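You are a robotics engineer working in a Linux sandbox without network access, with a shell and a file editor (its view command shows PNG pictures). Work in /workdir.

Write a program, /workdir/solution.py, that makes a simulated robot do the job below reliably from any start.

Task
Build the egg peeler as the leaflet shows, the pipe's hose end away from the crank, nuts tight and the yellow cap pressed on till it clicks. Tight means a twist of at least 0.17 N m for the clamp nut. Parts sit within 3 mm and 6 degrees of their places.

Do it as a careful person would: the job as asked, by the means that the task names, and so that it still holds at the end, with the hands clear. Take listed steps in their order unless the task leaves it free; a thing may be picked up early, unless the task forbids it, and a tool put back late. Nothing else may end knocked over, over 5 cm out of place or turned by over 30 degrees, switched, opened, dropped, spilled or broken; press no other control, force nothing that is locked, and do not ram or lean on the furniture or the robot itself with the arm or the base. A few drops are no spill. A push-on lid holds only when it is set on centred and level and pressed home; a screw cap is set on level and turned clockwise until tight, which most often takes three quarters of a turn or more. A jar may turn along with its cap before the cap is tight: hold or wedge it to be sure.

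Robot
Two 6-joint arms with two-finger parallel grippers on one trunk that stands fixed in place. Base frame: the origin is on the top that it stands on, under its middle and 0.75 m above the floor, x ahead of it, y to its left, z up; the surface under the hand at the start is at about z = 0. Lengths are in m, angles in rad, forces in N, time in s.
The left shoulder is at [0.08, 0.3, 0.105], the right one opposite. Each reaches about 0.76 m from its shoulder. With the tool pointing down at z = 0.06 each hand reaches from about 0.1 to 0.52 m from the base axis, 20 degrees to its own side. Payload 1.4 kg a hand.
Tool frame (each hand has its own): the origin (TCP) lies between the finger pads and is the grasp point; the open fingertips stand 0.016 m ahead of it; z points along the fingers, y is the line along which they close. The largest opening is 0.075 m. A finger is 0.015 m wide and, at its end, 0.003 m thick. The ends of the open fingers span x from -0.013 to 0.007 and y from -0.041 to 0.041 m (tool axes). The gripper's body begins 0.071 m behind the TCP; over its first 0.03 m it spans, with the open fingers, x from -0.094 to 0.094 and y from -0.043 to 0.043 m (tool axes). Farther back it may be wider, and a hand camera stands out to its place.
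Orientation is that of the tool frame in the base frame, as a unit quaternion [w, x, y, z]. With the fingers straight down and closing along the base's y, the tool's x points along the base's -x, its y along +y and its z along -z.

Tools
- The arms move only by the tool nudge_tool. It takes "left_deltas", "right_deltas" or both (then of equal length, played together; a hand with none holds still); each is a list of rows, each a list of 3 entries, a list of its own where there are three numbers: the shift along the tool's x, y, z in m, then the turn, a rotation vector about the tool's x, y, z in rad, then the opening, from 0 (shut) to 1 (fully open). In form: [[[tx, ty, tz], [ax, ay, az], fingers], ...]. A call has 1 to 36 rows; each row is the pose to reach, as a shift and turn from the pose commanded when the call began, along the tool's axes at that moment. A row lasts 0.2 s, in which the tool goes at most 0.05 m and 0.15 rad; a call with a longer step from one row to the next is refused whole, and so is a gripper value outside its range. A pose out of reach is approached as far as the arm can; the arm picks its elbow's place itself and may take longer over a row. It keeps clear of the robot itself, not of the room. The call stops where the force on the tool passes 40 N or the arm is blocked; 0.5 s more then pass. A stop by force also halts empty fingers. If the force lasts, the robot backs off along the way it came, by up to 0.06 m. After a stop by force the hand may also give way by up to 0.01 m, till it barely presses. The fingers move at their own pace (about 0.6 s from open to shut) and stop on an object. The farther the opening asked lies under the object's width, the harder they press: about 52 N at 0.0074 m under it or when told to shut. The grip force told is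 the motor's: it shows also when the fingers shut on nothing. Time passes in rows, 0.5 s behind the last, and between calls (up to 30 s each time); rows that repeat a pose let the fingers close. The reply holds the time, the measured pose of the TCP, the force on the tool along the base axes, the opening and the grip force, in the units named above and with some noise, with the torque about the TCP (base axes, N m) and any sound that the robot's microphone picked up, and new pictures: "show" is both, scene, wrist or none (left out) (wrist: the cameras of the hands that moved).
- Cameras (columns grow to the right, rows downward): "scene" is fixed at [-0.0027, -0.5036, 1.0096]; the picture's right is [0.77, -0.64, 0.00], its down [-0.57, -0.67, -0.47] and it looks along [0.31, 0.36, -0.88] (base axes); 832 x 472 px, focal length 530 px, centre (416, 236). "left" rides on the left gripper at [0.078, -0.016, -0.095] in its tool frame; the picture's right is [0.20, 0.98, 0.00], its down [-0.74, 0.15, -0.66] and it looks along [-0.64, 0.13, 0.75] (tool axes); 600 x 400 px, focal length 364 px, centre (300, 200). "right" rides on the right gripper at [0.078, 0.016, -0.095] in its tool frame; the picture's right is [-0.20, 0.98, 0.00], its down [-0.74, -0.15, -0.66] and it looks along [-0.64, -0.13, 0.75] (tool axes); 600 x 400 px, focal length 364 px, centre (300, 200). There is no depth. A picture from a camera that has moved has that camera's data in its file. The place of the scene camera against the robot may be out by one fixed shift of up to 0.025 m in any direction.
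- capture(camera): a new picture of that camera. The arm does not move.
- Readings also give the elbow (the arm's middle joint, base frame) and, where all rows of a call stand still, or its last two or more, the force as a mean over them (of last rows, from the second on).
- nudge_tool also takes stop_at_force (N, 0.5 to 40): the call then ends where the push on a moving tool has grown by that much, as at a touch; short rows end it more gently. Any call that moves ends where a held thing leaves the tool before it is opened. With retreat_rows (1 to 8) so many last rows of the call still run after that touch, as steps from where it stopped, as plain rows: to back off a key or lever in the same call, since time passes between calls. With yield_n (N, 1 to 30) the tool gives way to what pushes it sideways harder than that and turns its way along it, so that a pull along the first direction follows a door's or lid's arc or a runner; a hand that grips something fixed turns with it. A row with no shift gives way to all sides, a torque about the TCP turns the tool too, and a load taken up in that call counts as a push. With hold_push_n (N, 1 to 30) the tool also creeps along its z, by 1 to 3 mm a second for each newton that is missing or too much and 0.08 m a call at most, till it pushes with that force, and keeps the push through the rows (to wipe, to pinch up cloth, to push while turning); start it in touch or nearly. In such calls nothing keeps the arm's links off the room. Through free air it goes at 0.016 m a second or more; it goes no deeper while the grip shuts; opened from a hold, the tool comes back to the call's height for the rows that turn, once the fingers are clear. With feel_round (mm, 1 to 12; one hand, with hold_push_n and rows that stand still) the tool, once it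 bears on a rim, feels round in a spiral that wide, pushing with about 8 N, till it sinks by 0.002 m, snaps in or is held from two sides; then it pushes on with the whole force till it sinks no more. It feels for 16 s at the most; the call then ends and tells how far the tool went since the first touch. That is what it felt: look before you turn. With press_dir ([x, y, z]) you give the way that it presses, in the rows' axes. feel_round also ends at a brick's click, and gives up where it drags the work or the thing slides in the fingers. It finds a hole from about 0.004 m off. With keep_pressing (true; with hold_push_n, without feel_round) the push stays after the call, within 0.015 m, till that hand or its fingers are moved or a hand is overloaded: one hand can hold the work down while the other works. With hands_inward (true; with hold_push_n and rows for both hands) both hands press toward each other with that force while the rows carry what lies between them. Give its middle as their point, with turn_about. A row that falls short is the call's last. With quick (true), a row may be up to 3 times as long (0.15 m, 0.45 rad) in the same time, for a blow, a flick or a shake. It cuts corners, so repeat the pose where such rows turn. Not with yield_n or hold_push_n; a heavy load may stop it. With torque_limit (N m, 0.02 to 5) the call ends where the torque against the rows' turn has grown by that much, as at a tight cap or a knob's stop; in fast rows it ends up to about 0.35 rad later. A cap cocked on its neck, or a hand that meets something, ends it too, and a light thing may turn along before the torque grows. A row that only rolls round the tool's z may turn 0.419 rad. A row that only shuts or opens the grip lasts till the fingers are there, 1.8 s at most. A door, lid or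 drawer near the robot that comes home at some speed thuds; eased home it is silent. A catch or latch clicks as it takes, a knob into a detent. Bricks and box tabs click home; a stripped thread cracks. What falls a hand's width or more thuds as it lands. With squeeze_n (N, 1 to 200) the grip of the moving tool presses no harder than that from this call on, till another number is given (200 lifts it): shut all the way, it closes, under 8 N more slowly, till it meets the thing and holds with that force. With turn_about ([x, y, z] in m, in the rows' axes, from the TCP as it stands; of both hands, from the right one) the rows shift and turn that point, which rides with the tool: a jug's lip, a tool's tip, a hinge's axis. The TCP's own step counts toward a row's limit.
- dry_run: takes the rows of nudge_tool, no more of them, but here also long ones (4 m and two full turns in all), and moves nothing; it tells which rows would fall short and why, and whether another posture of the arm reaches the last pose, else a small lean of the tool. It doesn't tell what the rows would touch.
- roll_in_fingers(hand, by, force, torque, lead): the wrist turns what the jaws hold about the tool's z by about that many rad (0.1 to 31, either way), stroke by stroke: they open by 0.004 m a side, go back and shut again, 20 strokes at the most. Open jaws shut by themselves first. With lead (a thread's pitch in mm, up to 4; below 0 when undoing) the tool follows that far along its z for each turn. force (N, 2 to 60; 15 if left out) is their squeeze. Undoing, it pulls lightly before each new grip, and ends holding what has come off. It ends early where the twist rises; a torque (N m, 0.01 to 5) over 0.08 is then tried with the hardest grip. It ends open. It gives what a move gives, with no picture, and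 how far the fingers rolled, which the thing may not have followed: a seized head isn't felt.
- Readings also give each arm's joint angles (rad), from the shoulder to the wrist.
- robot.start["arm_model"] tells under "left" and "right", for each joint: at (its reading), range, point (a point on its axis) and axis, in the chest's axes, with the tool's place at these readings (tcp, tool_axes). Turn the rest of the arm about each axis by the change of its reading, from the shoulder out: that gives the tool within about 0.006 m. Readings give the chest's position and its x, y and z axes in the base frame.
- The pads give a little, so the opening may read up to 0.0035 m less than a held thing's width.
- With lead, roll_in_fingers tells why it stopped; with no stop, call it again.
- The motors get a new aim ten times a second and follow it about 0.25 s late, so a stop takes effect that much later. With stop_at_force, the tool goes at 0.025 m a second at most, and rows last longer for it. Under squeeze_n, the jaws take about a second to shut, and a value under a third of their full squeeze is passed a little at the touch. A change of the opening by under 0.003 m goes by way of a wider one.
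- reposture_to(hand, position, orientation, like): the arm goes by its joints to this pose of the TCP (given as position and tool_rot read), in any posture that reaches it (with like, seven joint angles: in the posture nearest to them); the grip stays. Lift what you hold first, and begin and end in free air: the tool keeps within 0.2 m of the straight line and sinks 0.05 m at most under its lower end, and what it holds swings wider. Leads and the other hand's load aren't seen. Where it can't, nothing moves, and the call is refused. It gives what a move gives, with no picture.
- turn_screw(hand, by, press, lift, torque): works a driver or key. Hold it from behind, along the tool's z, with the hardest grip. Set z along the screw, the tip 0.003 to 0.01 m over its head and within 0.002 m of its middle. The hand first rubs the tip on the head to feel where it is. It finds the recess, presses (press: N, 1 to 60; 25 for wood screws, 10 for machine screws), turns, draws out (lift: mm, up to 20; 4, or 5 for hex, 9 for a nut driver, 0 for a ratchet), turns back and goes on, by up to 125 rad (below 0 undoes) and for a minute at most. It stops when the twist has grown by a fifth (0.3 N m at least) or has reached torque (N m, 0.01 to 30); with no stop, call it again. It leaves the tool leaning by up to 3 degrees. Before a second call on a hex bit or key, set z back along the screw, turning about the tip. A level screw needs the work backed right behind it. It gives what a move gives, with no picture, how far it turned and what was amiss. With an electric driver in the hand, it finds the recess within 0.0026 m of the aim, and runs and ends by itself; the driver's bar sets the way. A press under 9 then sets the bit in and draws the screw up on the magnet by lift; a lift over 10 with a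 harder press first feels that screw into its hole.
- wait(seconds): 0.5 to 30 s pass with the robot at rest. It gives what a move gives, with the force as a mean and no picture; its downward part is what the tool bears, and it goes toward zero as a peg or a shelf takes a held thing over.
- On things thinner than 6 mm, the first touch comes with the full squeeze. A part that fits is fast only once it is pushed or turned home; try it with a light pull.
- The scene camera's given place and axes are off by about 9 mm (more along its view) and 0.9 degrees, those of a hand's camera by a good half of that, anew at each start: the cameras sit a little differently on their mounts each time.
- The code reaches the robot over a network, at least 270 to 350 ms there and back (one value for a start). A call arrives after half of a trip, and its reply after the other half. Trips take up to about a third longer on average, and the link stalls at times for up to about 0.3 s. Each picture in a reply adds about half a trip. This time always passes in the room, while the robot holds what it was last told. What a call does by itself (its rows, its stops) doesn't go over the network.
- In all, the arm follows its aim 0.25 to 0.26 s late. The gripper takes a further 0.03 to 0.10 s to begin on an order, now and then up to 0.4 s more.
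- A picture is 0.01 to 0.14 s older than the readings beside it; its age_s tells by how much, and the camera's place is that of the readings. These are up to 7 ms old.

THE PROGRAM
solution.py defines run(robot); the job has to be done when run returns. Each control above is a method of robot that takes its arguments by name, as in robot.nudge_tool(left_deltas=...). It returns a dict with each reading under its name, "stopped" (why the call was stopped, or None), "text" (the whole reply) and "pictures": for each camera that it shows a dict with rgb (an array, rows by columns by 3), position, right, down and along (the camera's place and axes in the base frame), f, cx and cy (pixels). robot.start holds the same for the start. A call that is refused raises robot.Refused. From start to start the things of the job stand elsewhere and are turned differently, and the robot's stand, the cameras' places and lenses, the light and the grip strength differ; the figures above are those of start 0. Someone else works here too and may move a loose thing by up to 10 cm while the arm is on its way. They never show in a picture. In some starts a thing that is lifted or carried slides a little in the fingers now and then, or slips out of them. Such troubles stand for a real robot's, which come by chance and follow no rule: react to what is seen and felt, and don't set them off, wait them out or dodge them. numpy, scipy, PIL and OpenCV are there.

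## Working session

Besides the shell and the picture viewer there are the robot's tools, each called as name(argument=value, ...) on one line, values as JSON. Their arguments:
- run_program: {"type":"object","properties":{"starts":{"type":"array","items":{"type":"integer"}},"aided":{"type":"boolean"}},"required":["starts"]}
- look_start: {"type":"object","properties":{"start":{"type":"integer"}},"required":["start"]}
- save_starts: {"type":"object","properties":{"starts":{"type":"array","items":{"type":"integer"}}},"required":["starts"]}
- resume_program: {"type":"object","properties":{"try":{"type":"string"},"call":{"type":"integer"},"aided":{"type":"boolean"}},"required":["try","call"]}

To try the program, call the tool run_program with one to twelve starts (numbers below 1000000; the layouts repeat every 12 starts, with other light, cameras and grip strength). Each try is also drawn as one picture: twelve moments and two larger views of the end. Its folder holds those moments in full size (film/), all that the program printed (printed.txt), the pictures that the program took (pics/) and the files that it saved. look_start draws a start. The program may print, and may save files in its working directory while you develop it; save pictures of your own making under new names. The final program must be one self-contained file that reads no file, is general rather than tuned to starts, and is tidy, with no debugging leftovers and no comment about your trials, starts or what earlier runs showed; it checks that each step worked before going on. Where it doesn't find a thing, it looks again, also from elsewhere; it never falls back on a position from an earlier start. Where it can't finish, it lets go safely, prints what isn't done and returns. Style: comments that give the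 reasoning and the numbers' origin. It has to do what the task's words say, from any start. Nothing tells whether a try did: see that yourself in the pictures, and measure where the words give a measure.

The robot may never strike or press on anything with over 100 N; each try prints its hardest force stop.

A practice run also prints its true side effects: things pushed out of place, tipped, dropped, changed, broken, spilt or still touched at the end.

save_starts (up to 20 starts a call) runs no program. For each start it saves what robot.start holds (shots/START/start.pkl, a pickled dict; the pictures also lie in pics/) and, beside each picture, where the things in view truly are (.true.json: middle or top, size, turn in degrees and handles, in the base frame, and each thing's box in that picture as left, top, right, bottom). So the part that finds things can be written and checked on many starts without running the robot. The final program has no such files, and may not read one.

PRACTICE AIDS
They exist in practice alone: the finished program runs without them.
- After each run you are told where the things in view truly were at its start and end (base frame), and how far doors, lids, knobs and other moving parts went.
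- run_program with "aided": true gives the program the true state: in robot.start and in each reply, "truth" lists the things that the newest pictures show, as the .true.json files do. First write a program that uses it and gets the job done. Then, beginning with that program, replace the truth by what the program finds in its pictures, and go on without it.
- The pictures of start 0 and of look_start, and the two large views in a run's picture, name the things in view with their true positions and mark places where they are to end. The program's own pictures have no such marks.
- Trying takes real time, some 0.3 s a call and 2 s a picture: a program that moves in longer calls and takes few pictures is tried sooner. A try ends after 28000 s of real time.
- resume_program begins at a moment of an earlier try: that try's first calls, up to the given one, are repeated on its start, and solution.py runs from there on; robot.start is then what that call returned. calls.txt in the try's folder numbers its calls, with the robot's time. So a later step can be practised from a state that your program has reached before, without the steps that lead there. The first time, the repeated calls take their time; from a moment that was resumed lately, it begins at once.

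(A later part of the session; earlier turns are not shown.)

```bash
cd /workdir; ls; wc -l src/*.py
```

```text
__pycache__
cal3.pkl
crops.py
dev.py
dev2.py
dims.py
dims2.py
fr.pkl
fr2.pkl
kin.py
lay.py
lib.py
mont.py
o1.txt
o2.txt
pics
runs
shots
solution.py
src
start0
t1.py
t10.py
t11.py
t12.py
t13.py
t14.py
t15.py
t16.py
t17.py
t18.py
t19.py
t2.py
t3.py
t4.py
t5.py
t6.py
t7.py
t8.py
t9.py
v
vis0.py
  228 src/a_geom.py
  151 src/b_models.py
  345 src/c_vision.py
   66 src/d_kin.py
  121 src/e_arm.py
  179 src/f_scene.py
 1090 total
```

```bash
cd /workdir; cat src/a_geom.py src/b_models.py
```

```text
import itertools
from collections import namedtuple

import cv2
import numpy as np
from numpy.lib.stride_tricks import sliding_window_view
from scipy.spatial import ConvexHull
from scipy.spatial.transform import Rotation

MM = 0.001
DEG = np.pi / 180
EX, EY, EZ = np.eye(3)
HANDS = ("left", "right")


# ---------------------------------------------------------------- poses

def unit(v):
    return v / np.linalg.norm(v, axis=-1, keepdims=True)


def rot(vector):
    return cv2.Rodrigues(np.asarray(vector, float))[0]


def rotvec(R):
    return Rotation.from_matrix(R).as_rotvec()


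def pose(R=None, p=(0, 0, 0)):
    T = np.eye(4)
    if R is not None:
        T[:3, :3] = R
    T[:3, 3] = p
    return T


def shift(x=0.0, y=0.0, z=0.0):
    return pose(None, (x, y, z))


def turn(axis, angle):
    return pose(rot(np.asarray(axis, float) * angle))


def turns(axis, angles):
    """Poses turned about coordinate axis number `axis`, one for each angle."""
    angles = np.asarray(angles, float)
    T = np.zeros(angles.shape + (4, 4)) + np.eye(4)
    i, j = (axis + 1) % 3, (axis + 2) % 3
    T[..., i, i] = T[..., j, j] = np.cos(angles)
    T[..., j, i], T[..., i, j] = np.sin(angles), -np.sin(angles)
    return T


def inv(T):
    return pose(T[:3, :3].T, -T[:3, :3].T @ T[:3, 3])


def apply(T, X):
    return np.asarray(X) @ T[:3, :3].T + T[:3, 3]


def nudged(T, step):
    """T shifted by step[:3] and turned about its own origin by step[3:], in outer axes."""
    return pose(rot(step[3:]) @ T[:3, :3], T[:3, 3] + step[:3])


def gap_between(A, B):
    """The step for which nudged(B, step) is A."""
    return np.r_[A[:3, 3] - B[:3, 3], rotvec(A[:3, :3] @ B[:3, :3].T)]


def heading(v):
    return np.arctan2(v[1], v[0])


def wrap(angle):
    return (angle + np.pi) % (2 * np.pi) - np.pi


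def swing(a, b):
    """The smallest rotation that takes direction a to direction b."""
    a, b = unit(np.asarray(a, float)), unit(np.asarray(b, float))
    axis = np.cross(a, b)
    size = np.linalg.norm(axis)
    if size < 1e-9:
        return np.eye(3) if a @ b > 0 else rot(np.pi * across(a)[0])
    return rot(axis / size * np.arctan2(size, a @ b))


def across(axis):
    """Two unit vectors square to the axis and to each other."""
    u = unit(np.cross(axis, EX if abs(axis[0]) < 0.8 else EY))
    return u, np.cross(axis, u)


# ---------------------------------------------------------------- solid models

class Solid:
    """A convex body: its bounding planes, its corners and points along its edges.
    `painted` tells whether it has the main colour of the thing that it belongs to."""

    def __init__(self, corners, painted):
        self.painted = painted
        self.corners = np.asarray(corners, float)
        planes = ConvexHull(self.corners).equations
        self.planes = planes[np.unique(np.round(planes, 5), axis=0, return_index=True)[1]]
        self.barrel = None
        self.edges = []

    def with_straight_edges(self):
        touches = np.abs(self.corners @ self.planes[:, :3].T + self.planes[:, 3]) < 1e-6
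        for i, j in itertools.combinations(range(len(self.corners)), 2):
            if (touches[i] & touches[j]).sum() >= 2:
                self.edges.append(line_points(self.corners[i], self.corners[j]))
        return self


EDGE_STEP = 1.5 * MM


def line_points(a, b):
    n = max(1, int(np.linalg.norm(b - a) / EDGE_STEP))
    s = (np.arange(n)[:, None] + 0.5) / n
    return np.c_[a + s * (b - a), np.tile(unit(b - a), (n, 1))]


def circle_points(centre, axis, radius, n=None):
    u, v = across(axis)
    n = n or max(16, int(2 * np.pi * radius / EDGE_STEP))
    a = 2 * np.pi * np.arange(n)[:, None] / n
    return np.c_[centre + radius * (np.cos(a) * u + np.sin(a) * v), np.cos(a) * v - np.sin(a) * u]


def hull(corners_mm, painted=True):
    return Solid(np.array(corners_mm, float) * MM, painted).with_straight_edges()


def box(xs, ys, zs, painted=True):
    return hull(list(itertools.product(xs, ys, zs)), painted)


def slab(xs, outline_yz):
    return hull([(x, y, z) for x in xs for y, z in outline_yz])


def rod(axis, through, radius, span, painted=True):
    """A cylinder along a coordinate axis; all lengths in mm."""
    ends = [(np.array(through, float) + axis * s) * MM for s in span]
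    solid = Solid(np.vstack([circle_points(e, axis, radius * MM, 16)[:, :3] for e in ends]), painted)
    solid.edges = [circle_points(e, axis, radius * MM) for e in ends]
    solid.barrel = np.r_[ends[0], ends[1], radius * MM]
    return solid


def post(x, y, radius, zs, painted=True):
    return rod(EZ, (x, y, 0), radius, zs, painted)


def bore(x, y, z, radius):
    """The rim of an upright hole: seen as an edge, but it hides nothing."""
    return circle_points(np.array([x, y, z]) * MM, EZ, radius * MM)


class Shape:
    """A union of solids, with the edges that a camera can see of it."""

    def __init__(self, solids, rims=()):
        self.solids = solids
        self.planes = np.vstack([s.planes for s in solids])
        self.first = np.cumsum([0] + [len(s.planes) for s in solids[:-1]])
        self.corners = np.vstack([s.corners for s in solids])
        self.radius = np.linalg.norm(self.corners - self.corners.mean(0), axis=1).max()
        self.barrels = [s.barrel for s in solids if s.barrel is not None]
        edges = np.vstack([e for s in solids for e in s.edges])
        self.edges = np.vstack([edges[self._creased(edges)], *rims])
        self.body = self._body_points()

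    def _body_points(self):
        """Two dozen points spread through the parts that have the main colour."""
        chance = np.random.default_rng(0)
        painted = [s for s in self.solids if s.painted]
        sizes = np.array([ConvexHull(s.corners).area for s in painted])
        picks = [painted[k].corners for k in chance.choice(len(painted), 24, p=sizes / sizes.sum())]
        return np.array([0.25 * c.mean(0) + 0.75 * chance.dirichlet(np.full(len(c), 1 / len(c))) @ c
                         for c in picks])

    def _creased(self, edges):
        """Where solids join flush there is no edge: the body fills half a turn around it."""
        X, t = edges[:, :3], edges[:, 3:]
        u = unit(np.cross(t, [0.31, 0.57, 0.76]))
        v = np.cross(t, u)
        filled = np.mean([self.depth(X + 0.6 * MM * (np.cos(a) * u + np.sin(a) * v)) > 0
                          for a in np.arange(24) * np.pi / 12], axis=0)
        return (filled < 0.44) | ((filled > 0.6) & (filled < 0.9))

    def depth(self, X):
        """How far points lie inside the shape; below zero, about how far outside."""
        out = X @ self.planes[:, :3].T + self.planes[:, 3]
        return -np.maximum.reduceat(out, self.first, axis=1).min(axis=1)

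    def outline(self, eye):
        """Edge points and their directions, with the sides of the cylinders as seen from eye."""
        lines = [self.edges]
        for barrel in self.barrels:
            a, b, radius = barrel[:3], barrel[3:6], barrel[6]
            axis = unit(b - a)
            to_eye = (eye - a) - axis * ((eye - a) @ axis)
            far = np.linalg.norm(to_eye)
            if far > 1.05 * radius:
                near = to_eye / far
                side = np.cross(axis, near) * np.sqrt(1 - (radius / far) ** 2)
                for sign in (-1, 1):
                    rim = radius * (near * radius / far + sign * side)
                    lines.append(line_points(a + rim, b + rim))
        return np.vstack(lines)

    def hides(self, X, eye, grow=-0.25 * MM):
        """Whether the shape, grown by so much, lies between the points and the eye."""
        normals = self.planes[:, :3].astype(np.float32)
        start = X.astype(np.float32) @ normals.T + (self.planes[:, 3] - grow).astype(np.float32)
        rate = (eye - X).astype(np.float32) @ normals.T
        rate[np.abs(rate) < 1e-9] = 1e-9
        t = -start / rate
        enter = np.maximum.reduceat(np.where(rate < 0, t, 0), self.first, axis=1)
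        leave = np.minimum.reduceat(np.where(rate > 0, t, 1), self.first, axis=1)
        return (np.maximum(enter, 0) < np.minimum(leave, 1)).any(axis=1)


# ---------------------------------------------------------------- the kit
# Sizes are in mm, measured on the parts. The frame's origin is on the table under the middle
# of its plate, with x toward the crank; most other origins are at the part's middle.

PIERS, STUD_Y, ROLLER_Y, GUARD_Y, SPINDLE_XY = (-125, 45), 47, 13, 35, (113, -13)
PLATE_TOP, PIER_TOP, STUD_TOP, SLOT_FLOOR, BOSS_TOP, SPINDLE_TOP = 16, 49, 99, 60, 47.5, 104.6
BOTH = (-1, 1)


def frame_shape():
    solids = [box((-149.5, 149.5), (-64.5, 64.5), (4, PLATE_TOP)),
              post(*SPINDLE_XY, 10.75, (PLATE_TOP, BOSS_TOP)),
              post(*SPINDLE_XY, 4.9, (BOSS_TOP, SPINDLE_TOP), False)]
    for x, inward in zip(PIERS, (1, -1)):
        solids.append(box((x - 10.5, x + 10.5), (-58.5, 58.5), (PLATE_TOP, PIER_TOP)))
        back, wall, mouth = x + inward * np.array([13.2, 15.45, 27.3])
        for side in BOTH:
            y = side * GUARD_Y
            solids += [post(x, side * STUD_Y, 2.7, (PIER_TOP, STUD_TOP), False),
                       box((back, mouth), (y - 6.6, y + 6.6), (PLATE_TOP, SLOT_FLOOR)),
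                       box((back, wall), (y - 6.6, y + 6.6), (SLOT_FLOOR, 81.4))]
            solids += [box((wall, mouth), (y + 2.8 * s, y + 6.6 * s), (SLOT_FLOOR, 81.4)) for s in BOTH]
    return Shape(solids)


def pan_shape():
    def wall(xs, ys):
        return hull([(x - lean * np.sign(x), y - lean * np.sign(y), z)
                     for x in xs for y in ys for z, lean in ((-11, 0.5), (13.6, 0))])
    return Shape([box((-72, 72), (-26.6, 26.6), (-14, -11))]
                 + [wall((-72.5, 72.5), (24.7 * s, 27.1 * s)) for s in BOTH]
                 + [wall((70.1 * s, 72.5 * s), (-27.1, 27.1)) for s in BOTH])


def block_shape():
    bar = (-8.95, 8.95)
    middle = [(-8.3, -4.5), (8.3, -4.5), (8.3, 9.2), (5.7, 13), (-5.7, 13), (-8.3, 9.2)]
    outer = [(47, -4.5), (47, 13), (20.3, 13), (17.7, 9.2), (17.7, -4.5)]
    return Shape([box(bar, (-47, 47), (-13, -4.5)), slab(bar, middle)]
                 + [post(0, STUD_Y * s, 11, (-13, 13)) for s in BOTH]
                 + [slab(bar, [(y * s, z) for y, z in outer]) for s in BOTH],
                 [bore(0, STUD_Y * s, z, 3.5) for s in BOTH for z in (-13, 13)])


def clamp_shape():
    """Its origin is 20 mm over its underside."""
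    prong = [(11.3, 30), (11.3, 44), (8.5, 44), (6.7, 41), (6.7, 30)]
    return Shape([box((-8.9, 8.9), (-47, 47), (-20, -11.7)),
                  box((-3.85, 3.85), (-11.3, 11.3), (-11.7, 30))]
                 + [post(0, STUD_Y * s, 11, (-20, -11.7)) for s in BOTH]
                 + [slab((-3.85, 3.85), [(y * s, z) for y, z in prong]) for s in BOTH],
                 [bore(0, STUD_Y * s, z, 3.35) for s in BOTH for z in (-20, -11.7)])


def shaft(radius, span, painted=True):
    return rod(EX, (0, 0, 0), radius, span, painted)


def roller_shape(driven):
    """Its origin is in the middle of the rubber; the gears are toward +x."""
    solids = [shaft(12, (-73, 73)), shaft(13, (98.2, 106), False),
              shaft(4, (-99.5, 117.6 if driven else 98.2), False)]
    return Shape(solids + [shaft(8.5, (117.6, 127.5), False)] * driven)


def pipe_shape():
    """Its origin is midway between the collars; the hose end is toward -x."""
    return Shape([shaft(6, (-112.1, 93.6)), shaft(6.65, (-123.7, -112.1), False)]
                 + [shaft(9.2, (78 * s - 1.2, 78 * s + 1.2)) for s in BOTH])


def ring_shape(radius, height, hole):
    return Shape([post(0, 0, radius, (-height / 2, height / 2))],
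                 [bore(0, 0, s * height / 2, hole) for s in BOTH])


def wheel_shape():
    """Its origin is on its axis, 10 mm over its underside; the handle is toward +x."""
    return Shape([post(0, 0, 40, (-10, -2)), post(0, 0, 11.9, (-2, 12)),
                  post(31, 0, 6.75, (-2, 30), False)], [bore(0, 0, z, 5.15) for z in (-10, 12)])


def cap_shape():
    return Shape([post(0, 0, 9.9, (-8, 5))])


def tray_shape(fittings):
    return Shape([box((-160, 160), (-125, 125), (0, 8)), box((152, 160), (-125, 125), (8, 29)), *fittings])


def cradles():
    places = [(x, y, 11) for x in (-11, 44) for y in (-73, 97)] + [(101, y, 13) for y in (-73, 50)]
    return [box((x - w, x + w), (y - 4, y + 4), (8, 30), False) for x, y, w in places]


def pegs():
    return ([post(-133, y, 2.5, (8, 17), False) for y in (-90, -30, 30, 90)]
            + [post(-12, 80, 4, (8, 19), False), post(69, -74, 4, (8, 19), False)]
            + [box((x - 8.5, x + 8.5), (y - 4.5, y + 4.5), (8, 20), False) for x in (55, 110) for y in (4, 96)])


def leaflet_shape():
    """An A3 sheet on a stand, leaning back by 29 degrees; the origin is under its lower edge."""
    return Shape([hull([(x, y, z) for x, z in ((0, 0), (144, 260), (150, 0)) for y in (-210, 210)])])


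class Kind:
    """A kind of thing. `ups` are the directions of its own that can point up when it lies loose;
    `spin` is the axis about which it is round, `flips` those of half turns that leave it alike.
    `facing` marks furnishings, which are set up with their front toward the robot."""

    def __init__(self, name, shape, colour, count=1, ups=(EZ,), spin=None, flips=(), facing=False):
        self.name, self.shape, self.colour, self.count = name, shape, colour, count
        self.spin, self.facing = spin, facing
        self.twins = [np.eye(4)] + [turn(axis, np.pi) for axis in flips]
        self.radius = np.linalg.norm(shape.corners, axis=1).max()
        self.rests = [pose(swing(up, EZ), (0, 0, -(shape.corners @ unit(up)).min())) for up in ups]

    def nearest(self, T, other):
        """Of the poses that look just like T, the one that is turned least against `other`."""
        options = [T @ twin for twin in self.twins]
        if self.spin is not None:
            options = [pose(swing(other[:3, :3] @ self.spin, A[:3, :3] @ self.spin) @ other[:3, :3], A[:3, 3])
                       for A in options]
        return max(options, key=lambda A: np.trace(A[:3, :3].T @ other[:3, :3]))

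    def apart(self, T, other):
        """About how far the points of this kind of thing lie apart in two poses."""
        step = gap_between(self.nearest(T, other), other)
        return np.linalg.norm(step[:3]) + self.radius * np.linalg.norm(step[3:])


FRAME = Kind("frame", frame_shape(), "green")
PAN = Kind("shell pan", pan_shape(), "yellow", 1, (EZ, -EZ, EY), flips=[EZ])
BLOCK = Kind("bearing block", block_shape(), "pale", 2, (EZ, -EZ, EX), flips=[EZ])
DRIVE = Kind("drive roller", roller_shape(True), "orange", spin=EX)
IDLER = Kind("idle roller", roller_shape(False), "blue", spin=EX)
CLAMP = Kind("bearing clamp", clamp_shape(), "pale", 2, (EZ, EX - 0.13 * EZ), flips=[EZ])
NUT = Kind("clamp nut", ring_shape(11.4, 14, 3.1), "dark", 4, (EZ, EX), EZ, [EX])
GUARD = Kind("side guard", Shape([box((-68.6, 68.6), (-1.9, 1.9), (-20.8, 20.8))]), "red", 2,
             (EZ, EY), flips=[EX, EY, EZ])
SPACER = Kind("spacer", ring_shape(11, 26, 5.4), "pale", 1, (EZ, EX), EZ, [EX])
WHEEL = Kind("crank wheel", wheel_shape(), "teal", 1, (EZ, -EZ - 0.41 * EX))
CAP = Kind("spindle cap", cap_shape(), "yellow", 1, (EZ, EX), EZ)
PIPE = Kind("spray pipe", pipe_shape(), "copper", spin=EX)
PARTS = (PAN, BLOCK, DRIVE, IDLER, CLAMP, NUT, GUARD, SPACER, WHEEL, CAP, PIPE)
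TRAY = Kind("tray", tray_shape([]), "wood", 2, facing=True)
FITTED_TRAYS = {"left": tray_shape(cradles()), "right": tray_shape(pegs())}
LEAFLET = Kind("leaflet", leaflet_shape(), "pale", facing=True)
```

```bash
cd /workdir; cat src/c_vision.py src/d_kin.py
```

```text
# ---------------------------------------------------------------- the gripper as the camera sees it

# Corners of one finger's outline in the tool frame (mm), with y counted from its pad.
FINGER_OUTLINE = np.array([(-52.7, 2.27, -37.45), (-7.04, -0.39, 13.75), (4.67, 0.19, 16.38),
                           (5.92, 2.58, 16.25), (6.21, 7.4, -11.79), (6.36, 22.69, -48.73)])
FINGER_TIP = [(-7, 0, 14), (5, 0, 16.3), (-7, 2.6, 14), (6, 2.6, 16.3),
              (-30, 0, -12), (6.2, 0, -12), (-30, 4, -12), (6.2, 7.4, -12)]
FINGER_ROOT = FINGER_TIP[4:] + [(-82, 0, -70), (6.4, 0, -70), (-82, 8, -70), (6.4, 32, -70)]
FINGER = {side: Shape([hull(np.array(corners) * [1, side, 1]) for corners in (FINGER_TIP, FINGER_ROOT)])
          for side in BOTH}


def fingers_at(tool, gap):
    return [(FINGER[side], tool @ shift(y=side * gap / 2)) for side in BOTH]


class FingerOutline:
    """The edges of the open fingers that stand out against any background."""

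    def __init__(self, gap):
        corners = [(FINGER_OUTLINE * [1, side, 1]) * MM + [0, side * gap / 2, 0] for side in BOTH]
        self.edges = np.vstack([line_points(a, b) for row in corners for a, b in zip(row, row[1:])])

    def outline(self, eye):
        return self.edges

    def hides(self, X, eye):
        return np.zeros(len(X), bool)


# ---------------------------------------------------------------- pictures

# Colours as (hue, spread of hue, least saturation). Hue and saturation are the angle and the
# length of (log red/green, log blue/green), which do not depend on the brightness.
HUES = {"green": (-140, 28, 0.25), "yellow": (-80, 15, 0.55), "orange": (-46, 14, 0.68),
        "copper": (-44, 18, 0.55), "blue": (128, 28, 0.3), "red": (-6, 22, 0.55),
        "teal": (174, 22, 0.45), "wood": (-52, 16, 0.3)}


def ramp(x, low, high):
    return np.clip((x - low) / (high - low), 0, 1)


def gradients(image):
    """Gradients of brightness and of two colour differences, relative to the local brightness."""
    image = cv2.GaussianBlur(image, (0, 0), 0.7)
    grey = image.mean(axis=2)
    layers = np.dstack([grey, image[..., 0] - image[..., 1], image[..., 2] - image[..., 1]])
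    level = 32 * (cv2.GaussianBlur(grey, (0, 0), 6) + 30)[..., None]  # 32: the Scharr kernel's gain
    return cv2.Scharr(layers, -1, 1, 0) / level, cv2.Scharr(layers, -1, 0, 1) / level


def edge_maps(gx, gy, spread):
    """For eight directions, how clearly (0 to 1) an edge facing that way lies near each pixel."""
    xx, xy, yy = (gx ** 2).sum(2), (gx * gy).sum(2), (gy ** 2).sum(2)
    maps = []
    for angle in np.arange(8) * np.pi / 8:
        c, s = np.float32([np.cos(angle), np.sin(angle)])
        along = np.maximum(xx * c * c + 2 * xy * c * s + yy * s * s, 0)
        power = along * (along / (xx + yy + 1e-9)) ** 6
        near = cv2.dilate(power / (power + 0.035 ** 2), np.ones((spread, spread), np.uint8))
        maps.append(cv2.GaussianBlur(near, (0, 0), spread / 3))
    return np.array(maps)


def direction_bin(normal):
    return np.round(np.arctan2(normal[..., 1], normal[..., 0]) * 8 / np.pi).astype(int) % 8


class View:
    """A picture of a hand camera, with the joint angles and the opening that it was taken at."""

    def __init__(self, picture, arm, joints, gap):
        self.arm, self.joints, self.gap = arm, joints, gap
        self.focal = picture["f"]
        self.centre = np.array([picture["cx"], picture["cy"]]) - 0.5
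        image = picture["rgb"].astype(np.float32)
        self.height, self.width = image.shape[:2]
        # The table fills much of every picture and is grey: it gives the white balance.
        sample = image[::4, ::4].reshape(-1, 3) + 1
        grey = sample.mean(axis=1)
        plain = (np.ptp(sample, axis=1) < 0.25 * grey) & (grey > 50)
        if plain.sum() > 200:
            image /= np.median(sample[plain] / grey[plain, None], axis=0)
        self.image = image
        self.gx, self.gy = gradients(image)
        self.refresh()

    def refresh(self):
        """Take the camera's place from the arm's present calibration."""
        self.tool = self.arm.true_tool(self.joints)
        self.pose = self.tool @ self.arm.mount
        self.eye = self.pose[:3, 3]
        self.fingers = fingers_at(self.tool, self.gap)

    def local(self, X):
        return (X - self.eye) @ self.pose[:3, :3]

    def pixels(self, X):
        X = self.local(X)
        return self.centre + self.focal * X[..., :2] / np.maximum(X[..., 2:], 1e-3)

    def frames(self, X):
        """Whether points fall into the picture; its lowest tenth shows the gripper's body."""
        u, v = np.moveaxis(self.pixels(X), -1, 0)
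        return (u > 3) & (u < self.width - 4) & (v > 3) & (v < 0.9 * self.height)

    def shows(self, X, hiders=()):
        clear = self.frames(X)
        for shape, T in [*self.fingers, *hiders]:
            if clear.any():
                back = inv(T)
                clear[clear] = ~shape.hides(apply(back, X[clear]), apply(back, self.eye), 0.7 * MM)
        return clear

    def edges_of(self, shape, T, hiders=(), most=1200):
        """The shape's edge points that are in sight, and their share of those facing the camera."""
        eye = apply(inv(T), self.eye)
        edges = shape.outline(eye)
        if len(edges) > most:
            edges = edges[np.linspace(0, len(edges) - 1, most).astype(int)]
        edges = edges[~shape.hides(edges[:, :3], eye)]
        clear = self.shows(apply(T, edges[:, :3]), hiders)
        return edges[clear], clear.sum() / max(len(edges), 1)

    def normals(self, X, tangents):
        """In the picture: unit normals of edges, and how little each edge is foreshortened."""
        X, tangents = self.local(X), tangents @ self.pose[:3, :3]
        along = tangents[:, :2] - X[:, :2] / X[:, 2:] * tangents[:, 2:]
        length = np.linalg.norm(along, axis=1) + 1e-9
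        return np.c_[-along[:, 1], along[:, 0]] / length[:, None], np.minimum(length, 1)

    def crossings(self, uv, normal, reach):
        """Edges met along each normal: their offsets in pixels and their clearness, 0 to 1."""
        steps = np.arange(-reach, reach + 0.01, 0.5)
        us, vs = (np.float32(uv[:, [k]] + normal[:, [k]] * steps) for k in (0, 1))
        gx, gy = (cv2.remap(g, us, vs, cv2.INTER_LINEAR) for g in (self.gx, self.gy))
        along = ((gx * normal[:, 0, None, None] + gy * normal[:, 1, None, None]) ** 2).sum(2)
        g = np.sqrt(along) * (along / ((gx ** 2 + gy ** 2).sum(2) + 1e-9)) ** 2
        before, g, after = g[:, :-2], g[:, 1:-1], g[:, 2:]
        peak = (g > before) & (g >= after)
        vertex = (before - after) / np.minimum(before - 2 * g + after, -1e-9)
        return steps[1:-1] + 0.25 * np.where(peak, vertex, 0), peak * g ** 2 / (g ** 2 + 0.03 ** 2)

    def colour_at(self, X, colour):
        uv = np.round(self.pixels(X)).astype(int)
        return likeness(self.image[uv[:, 1], uv[:, 0]], colour)


def likeness(rgb, colour):
    """How well, from 0 to 1, pixels agree with a named colour."""
    a, b = (np.log((rgb[..., k] + 8) / (rgb[..., 1] + 8)) for k in (0, 2))
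    saturation, grey = np.hypot(a, b), rgb.mean(axis=-1)
    if colour == "pale":
        return ramp(saturation, 0.36, 0.24) * ramp(grey, 45, 95)
    if colour == "dark":
        return ramp(saturation, 0.3, 0.18) * ramp(grey, 150, 100)
    hue, spread, least = HUES[colour]
    off = np.abs(wrap(np.arctan2(b, a) - hue * DEG)) / DEG
    return ramp(off, 1.4 * spread, spread) * ramp(saturation, 0.8 * least, least)


# ---------------------------------------------------------------- fitting a model to a picture

Match = namedtuple("Match", "pose score share certainty")


def leeway(level_mm, up_mm, tilt_deg, yaw_deg):
    """A prior on a pose, as the inverse of its variances."""
    return np.diag(1 / np.r_[np.array([level_mm, level_mm, up_mm]) * MM,
                             np.array([tilt_deg, tilt_deg, yaw_deg]) * DEG] ** 2)


def fit(view, shape, T, prior, blurs=(4, 2.5, 1.5, 0.8), hiders=(), expected=None):
    """Move a model until its edges lie on the picture's. Each edge point is drawn to the edges
    within about `blur` pixels; narrowing that step by step sheds the wrong ones."""
    expected = T if expected is None else expected
    for blur in blurs:
        edges, share = view.edges_of(shape, T, hiders)
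        if len(edges) < 10:
            return Match(T, 0.0, 0.0, np.zeros((6, 6)))
        X = apply(T, edges[:, :3])
        start = view.pixels(X)
        normal, length = view.normals(X, edges[:, 3:] @ T[:3, :3].T)
        offsets, clearness = view.crossings(start, normal, np.ceil(2.5 * blur + 1))
        for _ in range(4):
            X = apply(T, edges[:, :3])
            moved = ((view.pixels(X) - start) * normal).sum(1)
            pull = clearness * np.exp(-0.5 * ((offsets - moved[:, None]) / blur) ** 2)
            total = pull.sum(1) + 1e-9
            error = (pull * offsets).sum(1) / total - moved
            weight = total / (total + 0.15) * length * pull.max(1) / (2 * blur) ** 2
            local = view.local(X)
            slope = np.c_[normal, -(normal * local[:, :2]).sum(1) / local[:, 2]]
            slope = slope * view.focal / local[:, 2:] @ view.pose[:3, :3].T
            J = np.c_[slope, np.cross(X - T[:3, 3], slope)]
            certainty = (J * weight[:, None]).T @ J
            T = nudged(T, np.linalg.solve(certainty + prior,
                                          J.T @ (weight * error) + prior @ gap_between(expected, T)))
    return Match(T, (pull.max(1) * length).sum() / length.sum(), share, certainty)


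def slid(view, shape, T, reach, hiders=()):
    """T, shifted across the line of sight by up to `reach` to where most of its edges find one."""
    edges, _ = view.edges_of(shape, T, hiders, 400)
    if len(edges) < 10:
        return T
    X = apply(T, edges[:, :3])
    uv, depth = view.pixels(X), view.local(X)[:, 2].mean()
    normal, length = view.normals(X, edges[:, 3:] @ T[:3, :3].T)
    n = int(np.ceil(reach * view.focal / depth))
    low = np.maximum(uv.min(0).astype(int) - n - 4, 0)
    window = np.s_[low[1]:int(uv[:, 1].max()) + n + 5, low[0]:int(uv[:, 0].max()) + n + 5]
    maps = np.pad(edge_maps(view.gx[window], view.gy[window], 3), ((0, 0), (n, n), (n, n)),
                  constant_values=0.2)
    total = np.zeros((2 * n + 1, 2 * n + 1))
    for (u, v), k, weight in zip(np.round(uv - low).astype(int), direction_bin(normal), length):
        total += weight * maps[k, v:v + 2 * n + 1, u:u + 2 * n + 1]
    row, column = np.unravel_index(total.argmax(), total.shape)
    return shift(*view.pose[:3, :2] @ np.array([column - n, row - n]) * depth / view.focal) @ T


def measure_mount(view):
    """Where the camera sits on the gripper, from the outline of the open fingers."""
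    outline = FingerOutline(view.gap)
    X = apply(view.tool, outline.edges[:, :3])
    inside = view.frames(X)
    X = X[inside]
    normal, _ = view.normals(X, outline.edges[inside, 3:] @ view.tool[:3, :3].T)
    maps = edge_maps(view.gx, view.gy, 3)
    shifts = np.array(list(itertools.product(np.arange(-18, 18.1, 1.5), repeat=3))) * MM
    uv = np.round(view.pixels(X[::2] + shifts[:, None])).astype(int)
    uv = np.clip(uv, 0, [view.width - 1, view.height - 1])
    best = shifts[maps[direction_bin(normal[::2]), uv[..., 1], uv[..., 0]].mean(1).argmax()]
    view.fingers = []
    match = fit(view, outline, shift(*best) @ view.tool, leeway(5, 5, 0.3, 0.3), (3, 2, 1, 0.8))
    return inv(match.pose) @ view.pose, match.score


# ---------------------------------------------------------------- searching a picture

AREA_LOW, AREA_HIGH = np.array([-0.08, -0.8]), np.array([0.8, 0.8])  # all that the arms can reach
SEARCH_HEIGHT = 0.012
TILE = 32


class Overhead:
    """A picture redrawn as from straight above. There a thing keeps its size and, within one
    tile, its look wherever it lies, so a template can be slid over it cheaply."""

    def __init__(self, view, hiders=()):
        self.view = view
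        self.low = np.maximum(view.eye[:2] - 0.52, AREA_LOW)
        high = np.minimum(view.eye[:2] + 0.52, AREA_HIGH)
        xs, ys = (self.low[k] + MM * np.arange((high[k] - self.low[k]) // (4 * MM) * 4) for k in (0, 1))
        X = np.stack([*np.meshgrid(xs, ys), np.full((len(ys), len(xs)), SEARCH_HEIGHT)], -1)
        uv = np.float32(view.pixels(X))
        image = cv2.remap(view.image, uv[..., 0], uv[..., 1], cv2.INTER_LINEAR,
                          borderMode=cv2.BORDER_REPLICATE)
        coarse = X[::4, ::4]
        clear = view.shows(coarse.reshape(-1, 3), hiders).reshape(coarse.shape[:2])
        self.clear = cv2.erode(np.uint8(clear), np.ones((3, 3), np.uint8)).repeat(2, 0).repeat(2, 1) > 0
        self.image = image[::2, ::2]
        self.edges = edge_maps(*gradients(image), 3)[:, ::2, ::2]

    def layers(self, colour, step):
        """Eight edge maps and one of the colour, in cells of `step` times 2 mm. What is out of
        sight counts a little, as it speaks neither for nor against."""
        maps = np.concatenate([self.edges, likeness(self.image, colour)[None]])
        if step > 1:
            maps = np.array([cv2.dilate(m, np.ones((2 * step - 1,) * 2, np.uint8)) for m in maps])
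        maps = np.where(self.clear, maps, 0.28)[:, ::step, ::step]
        return np.uint8(255 * maps)

    def search(self, kind, rests=None, within=None):
        """Rough poses of things of this kind, as (score, pose), the best first."""
        step = 2 if kind.radius > 0.14 else 1
        cell = 2 * MM * step
        layers = self.layers(kind.colour, step)
        margin = int(1.6 * kind.radius / cell) + 2 * TILE
        windows = sliding_window_view(np.pad(layers, ((0, 0), (margin, margin), (margin, margin)),
                                             constant_values=70), (TILE, TILE), axis=(1, 2))
        # Only tiles are tried around which there is some of the thing's colour next to edges.
        hint = np.float32((layers[8] > 128) & (layers[:8].max(0) > 150))
        hint = cv2.boxFilter(hint, -1, (TILE + int(0.7 * kind.radius / cell),) * 2, normalize=False)
        found = []
        for row, column in itertools.product(*(range(0, n - TILE // 2, TILE) for n in hint.shape)):
            middle = np.r_[self.low + cell * (np.array([column, row]) + TILE // 2), 0]
            if hint[row + TILE // 2, column + TILE // 2] < 0.8 * kind.radius / cell:
                continue
            if within is not None and np.linalg.norm(middle[:2] - within[0][:2]) > within[1] + TILE * cell:
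                continue
            for rest in kind.rests if rests is None else rests:
                poses = shift(*middle) @ headings_of(kind, rest, cell)
                scores = np.array([self._slide(kind, T, windows, cell, margin) for T in poses])
                for _ in range(min(kind.count, 3)):
                    k, v, u = np.unravel_index(scores.argmax(), scores.shape)
                    place = shift(cell * (u - TILE // 2), cell * (v - TILE // 2))
                    found.append((scores[k, v, u], place @ poses[k]))
                    scores[:, max(v - 7, 0):v + 8, max(u - 7, 0):u + 8] = 0
        return sorted(found, key=lambda entry: -entry[0])

    def _slide(self, kind, T, windows, cell, margin):
        eye = self.view.eye
        edges = facing_edges(kind, apply(inv(T), eye))
        X = apply(T, np.vstack([edges[:, :3], edges[:, :3] + MM * edges[:, 3:], kind.shape.body]))
        xy = eye[:2] + (X[:, :2] - eye[:2]) * (SEARCH_HEIGHT - eye[2]) / (X[:, 2:] - eye[2])
        n = len(edges)
        along = xy[n:2 * n] - xy[:n]
        cells = np.round((xy - self.low) / cell).astype(int) + margin - TILE // 2
        cells = np.clip(cells, 0, np.array(windows.shape[2:0:-1]) - 1)
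        outline = windows[direction_bin(along[:, ::-1] * [-1, 1]), cells[:n, 1], cells[:n, 0]]
        colour = windows[8, cells[2 * n:, 1], cells[2 * n:, 0]]
        return (outline.sum(0, np.uint16) / (255 * n)
                * (0.4 + 0.6 * colour.sum(0, np.uint16) / (255 * len(colour))))


def headings_of(kind, rest, cell):
    """A way of lying, turned in steps that move the thing's ends by under two cells."""
    if kind.spin is not None and abs(rest[2, :3] @ kind.spin) > 0.99:
        return rest[None]
    if kind.facing:
        return turns(2, np.arange(-30, 31, 3) * DEG) @ rest
    span = np.pi if any(rest[2, :3] @ twin[:3, :3] @ rest[2, :3] > 0.99 for twin in kind.twins[1:]) \
        else 2 * np.pi
    n = int(np.ceil(span * kind.radius / (2.6 * cell)))
    return turns(2, np.arange(n) * span / n) @ rest


FACING_EDGES = {}


def facing_edges(kind, eye):
    """Up to 80 edge points seen from about that direction; kept, as many directions recur."""
    direction = np.round(unit(eye) * 5)
    key = (kind.name, *direction)
    if key not in FACING_EDGES:
        eye = 0.4 * unit(direction)
        edges = kind.shape.outline(eye)
        edges = edges[np.linspace(0, len(edges) - 1, min(len(edges), 500)).astype(int)]
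        edges = edges[~kind.shape.hides(edges[:, :3], eye) & (np.abs(edges[:, 3:] @ unit(eye)) < 0.85)]
        FACING_EDGES[key] = edges[np.linspace(0, len(edges) - 1, min(len(edges), 80)).astype(int)]
    return FACING_EDGES[key]


# ---------------------------------------------------------------- kinematics

# Link lengths and joint ranges as robot.start["arm_model"] gives them. The six joints are
# counted here as azimuth, shoulder, elbow, wrist pitch, wrist yaw and roll, with signs chosen
# so that both arms share one formula.
SIDE = {"left": 1, "right": -1}
BASE = {hand: np.array([0.06, 0.3 * side, 0.0]) for hand, side in SIDE.items()}
SHOULDER_OUT, SHOULDER_UP = 0.02, 0.1049
UPPER_ARM = 0.264
FOREARM, FOREARM_BEND = np.hypot(0.06, 0.245), -np.arctan2(0.06, 0.245)
WRIST_LINK = 0.074
WRIST_IN_TOOL = np.array([-0.044, 0.0, -0.1663])
JOINT_LOW = np.array([-2.58, -1.535, 0.035, -1.535, -1.535, -2.059])
JOINT_HIGH = np.array([2.58, 2.059, 3.054, 1.535, 1.535, 2.059])


def skeleton(hand, q):
    """Shoulder, elbow, wrist pitch joint and wrist centre for joint angles q (..., 6)."""
    slopes = np.cumsum(q[..., 1:4], axis=-1) + [0, FOREARM_BEND, 0]
    lengths = np.array([UPPER_ARM, FOREARM, WRIST_LINK])
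    none = np.zeros_like(slopes[..., :1])
    out = SHOULDER_OUT + np.cumsum(np.concatenate([none, lengths * np.sin(slopes)], -1), -1)
    up = SHOULDER_UP + np.cumsum(np.concatenate([none, lengths * np.cos(slopes)], -1), -1)
    return BASE[hand] + np.stack([out * np.cos(q[..., :1]), out * np.sin(q[..., :1]), up], -1)


def tool_pose(hand, q):
    T = (turns(2, q[..., 0]) @ turns(1, q[..., 1:4].sum(-1))
         @ turns(0, q[..., 4]) @ turns(2, q[..., 5]))
    T[..., :3, 3] = skeleton(hand, q)[..., 3, :] - T[..., :3, :3] @ WRIST_IN_TOOL
    return T


def bend_arm(azimuth, out, up, pitch, yaw, roll):
    """Joint angles that put the wrist centre so far out and up; NaN where it is too far."""
    out = out - SHOULDER_OUT - WRIST_LINK * np.sin(pitch)
    up = up - SHOULDER_UP - WRIST_LINK * np.cos(pitch)
    cosine = (out ** 2 + up ** 2 - UPPER_ARM ** 2 - FOREARM ** 2) / (2 * UPPER_ARM * FOREARM)
    bend = np.arccos(np.where(np.abs(cosine) < 1, cosine, np.nan))
    shoulder = np.arctan2(out, up) - np.arctan2(FOREARM * np.sin(bend),
                                                UPPER_ARM + FOREARM * np.cos(bend))
    elbow = bend - FOREARM_BEND
    return np.stack([azimuth, shoulder, elbow, pitch - shoulder - elbow, yaw, roll], -1)


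def joint_angles(hand, T):
    wrist = T[..., :3, 3] + T[..., :3, :3] @ WRIST_IN_TOOL - BASE[hand]
    azimuth = np.arctan2(wrist[..., 1], wrist[..., 0])
    R = turns(2, -azimuth) @ T
    return bend_arm(azimuth, np.hypot(wrist[..., 0], wrist[..., 1]), wrist[..., 2],
                    np.arctan2(R[..., 0, 2], R[..., 2, 2]) % (2 * np.pi),
                    -np.arcsin(np.clip(R[..., 1, 2], -1, 1)), np.arctan2(R[..., 1, 0], R[..., 1, 1]))


def joint_room(q):
    """How far the joint nearest to its limit is from it; below zero, out of reach."""
    return np.nan_to_num(np.minimum(q - JOINT_LOW, JOINT_HIGH - q).min(-1), nan=-1.0)


def camera_mount(hand):
    """The hand camera in the tool frame, as the robot's data sheet gives it."""
    s = -SIDE[hand]
    axes = [[-0.2030 * s, -0.7383, -0.6431], [0.9792, -0.1530 * s, -0.1335 * s], [0, -0.6569, 0.7540]]
    return pose(Rotation.from_matrix(axes).as_matrix(), (0.078, 0.016 * s, -0.095))
```

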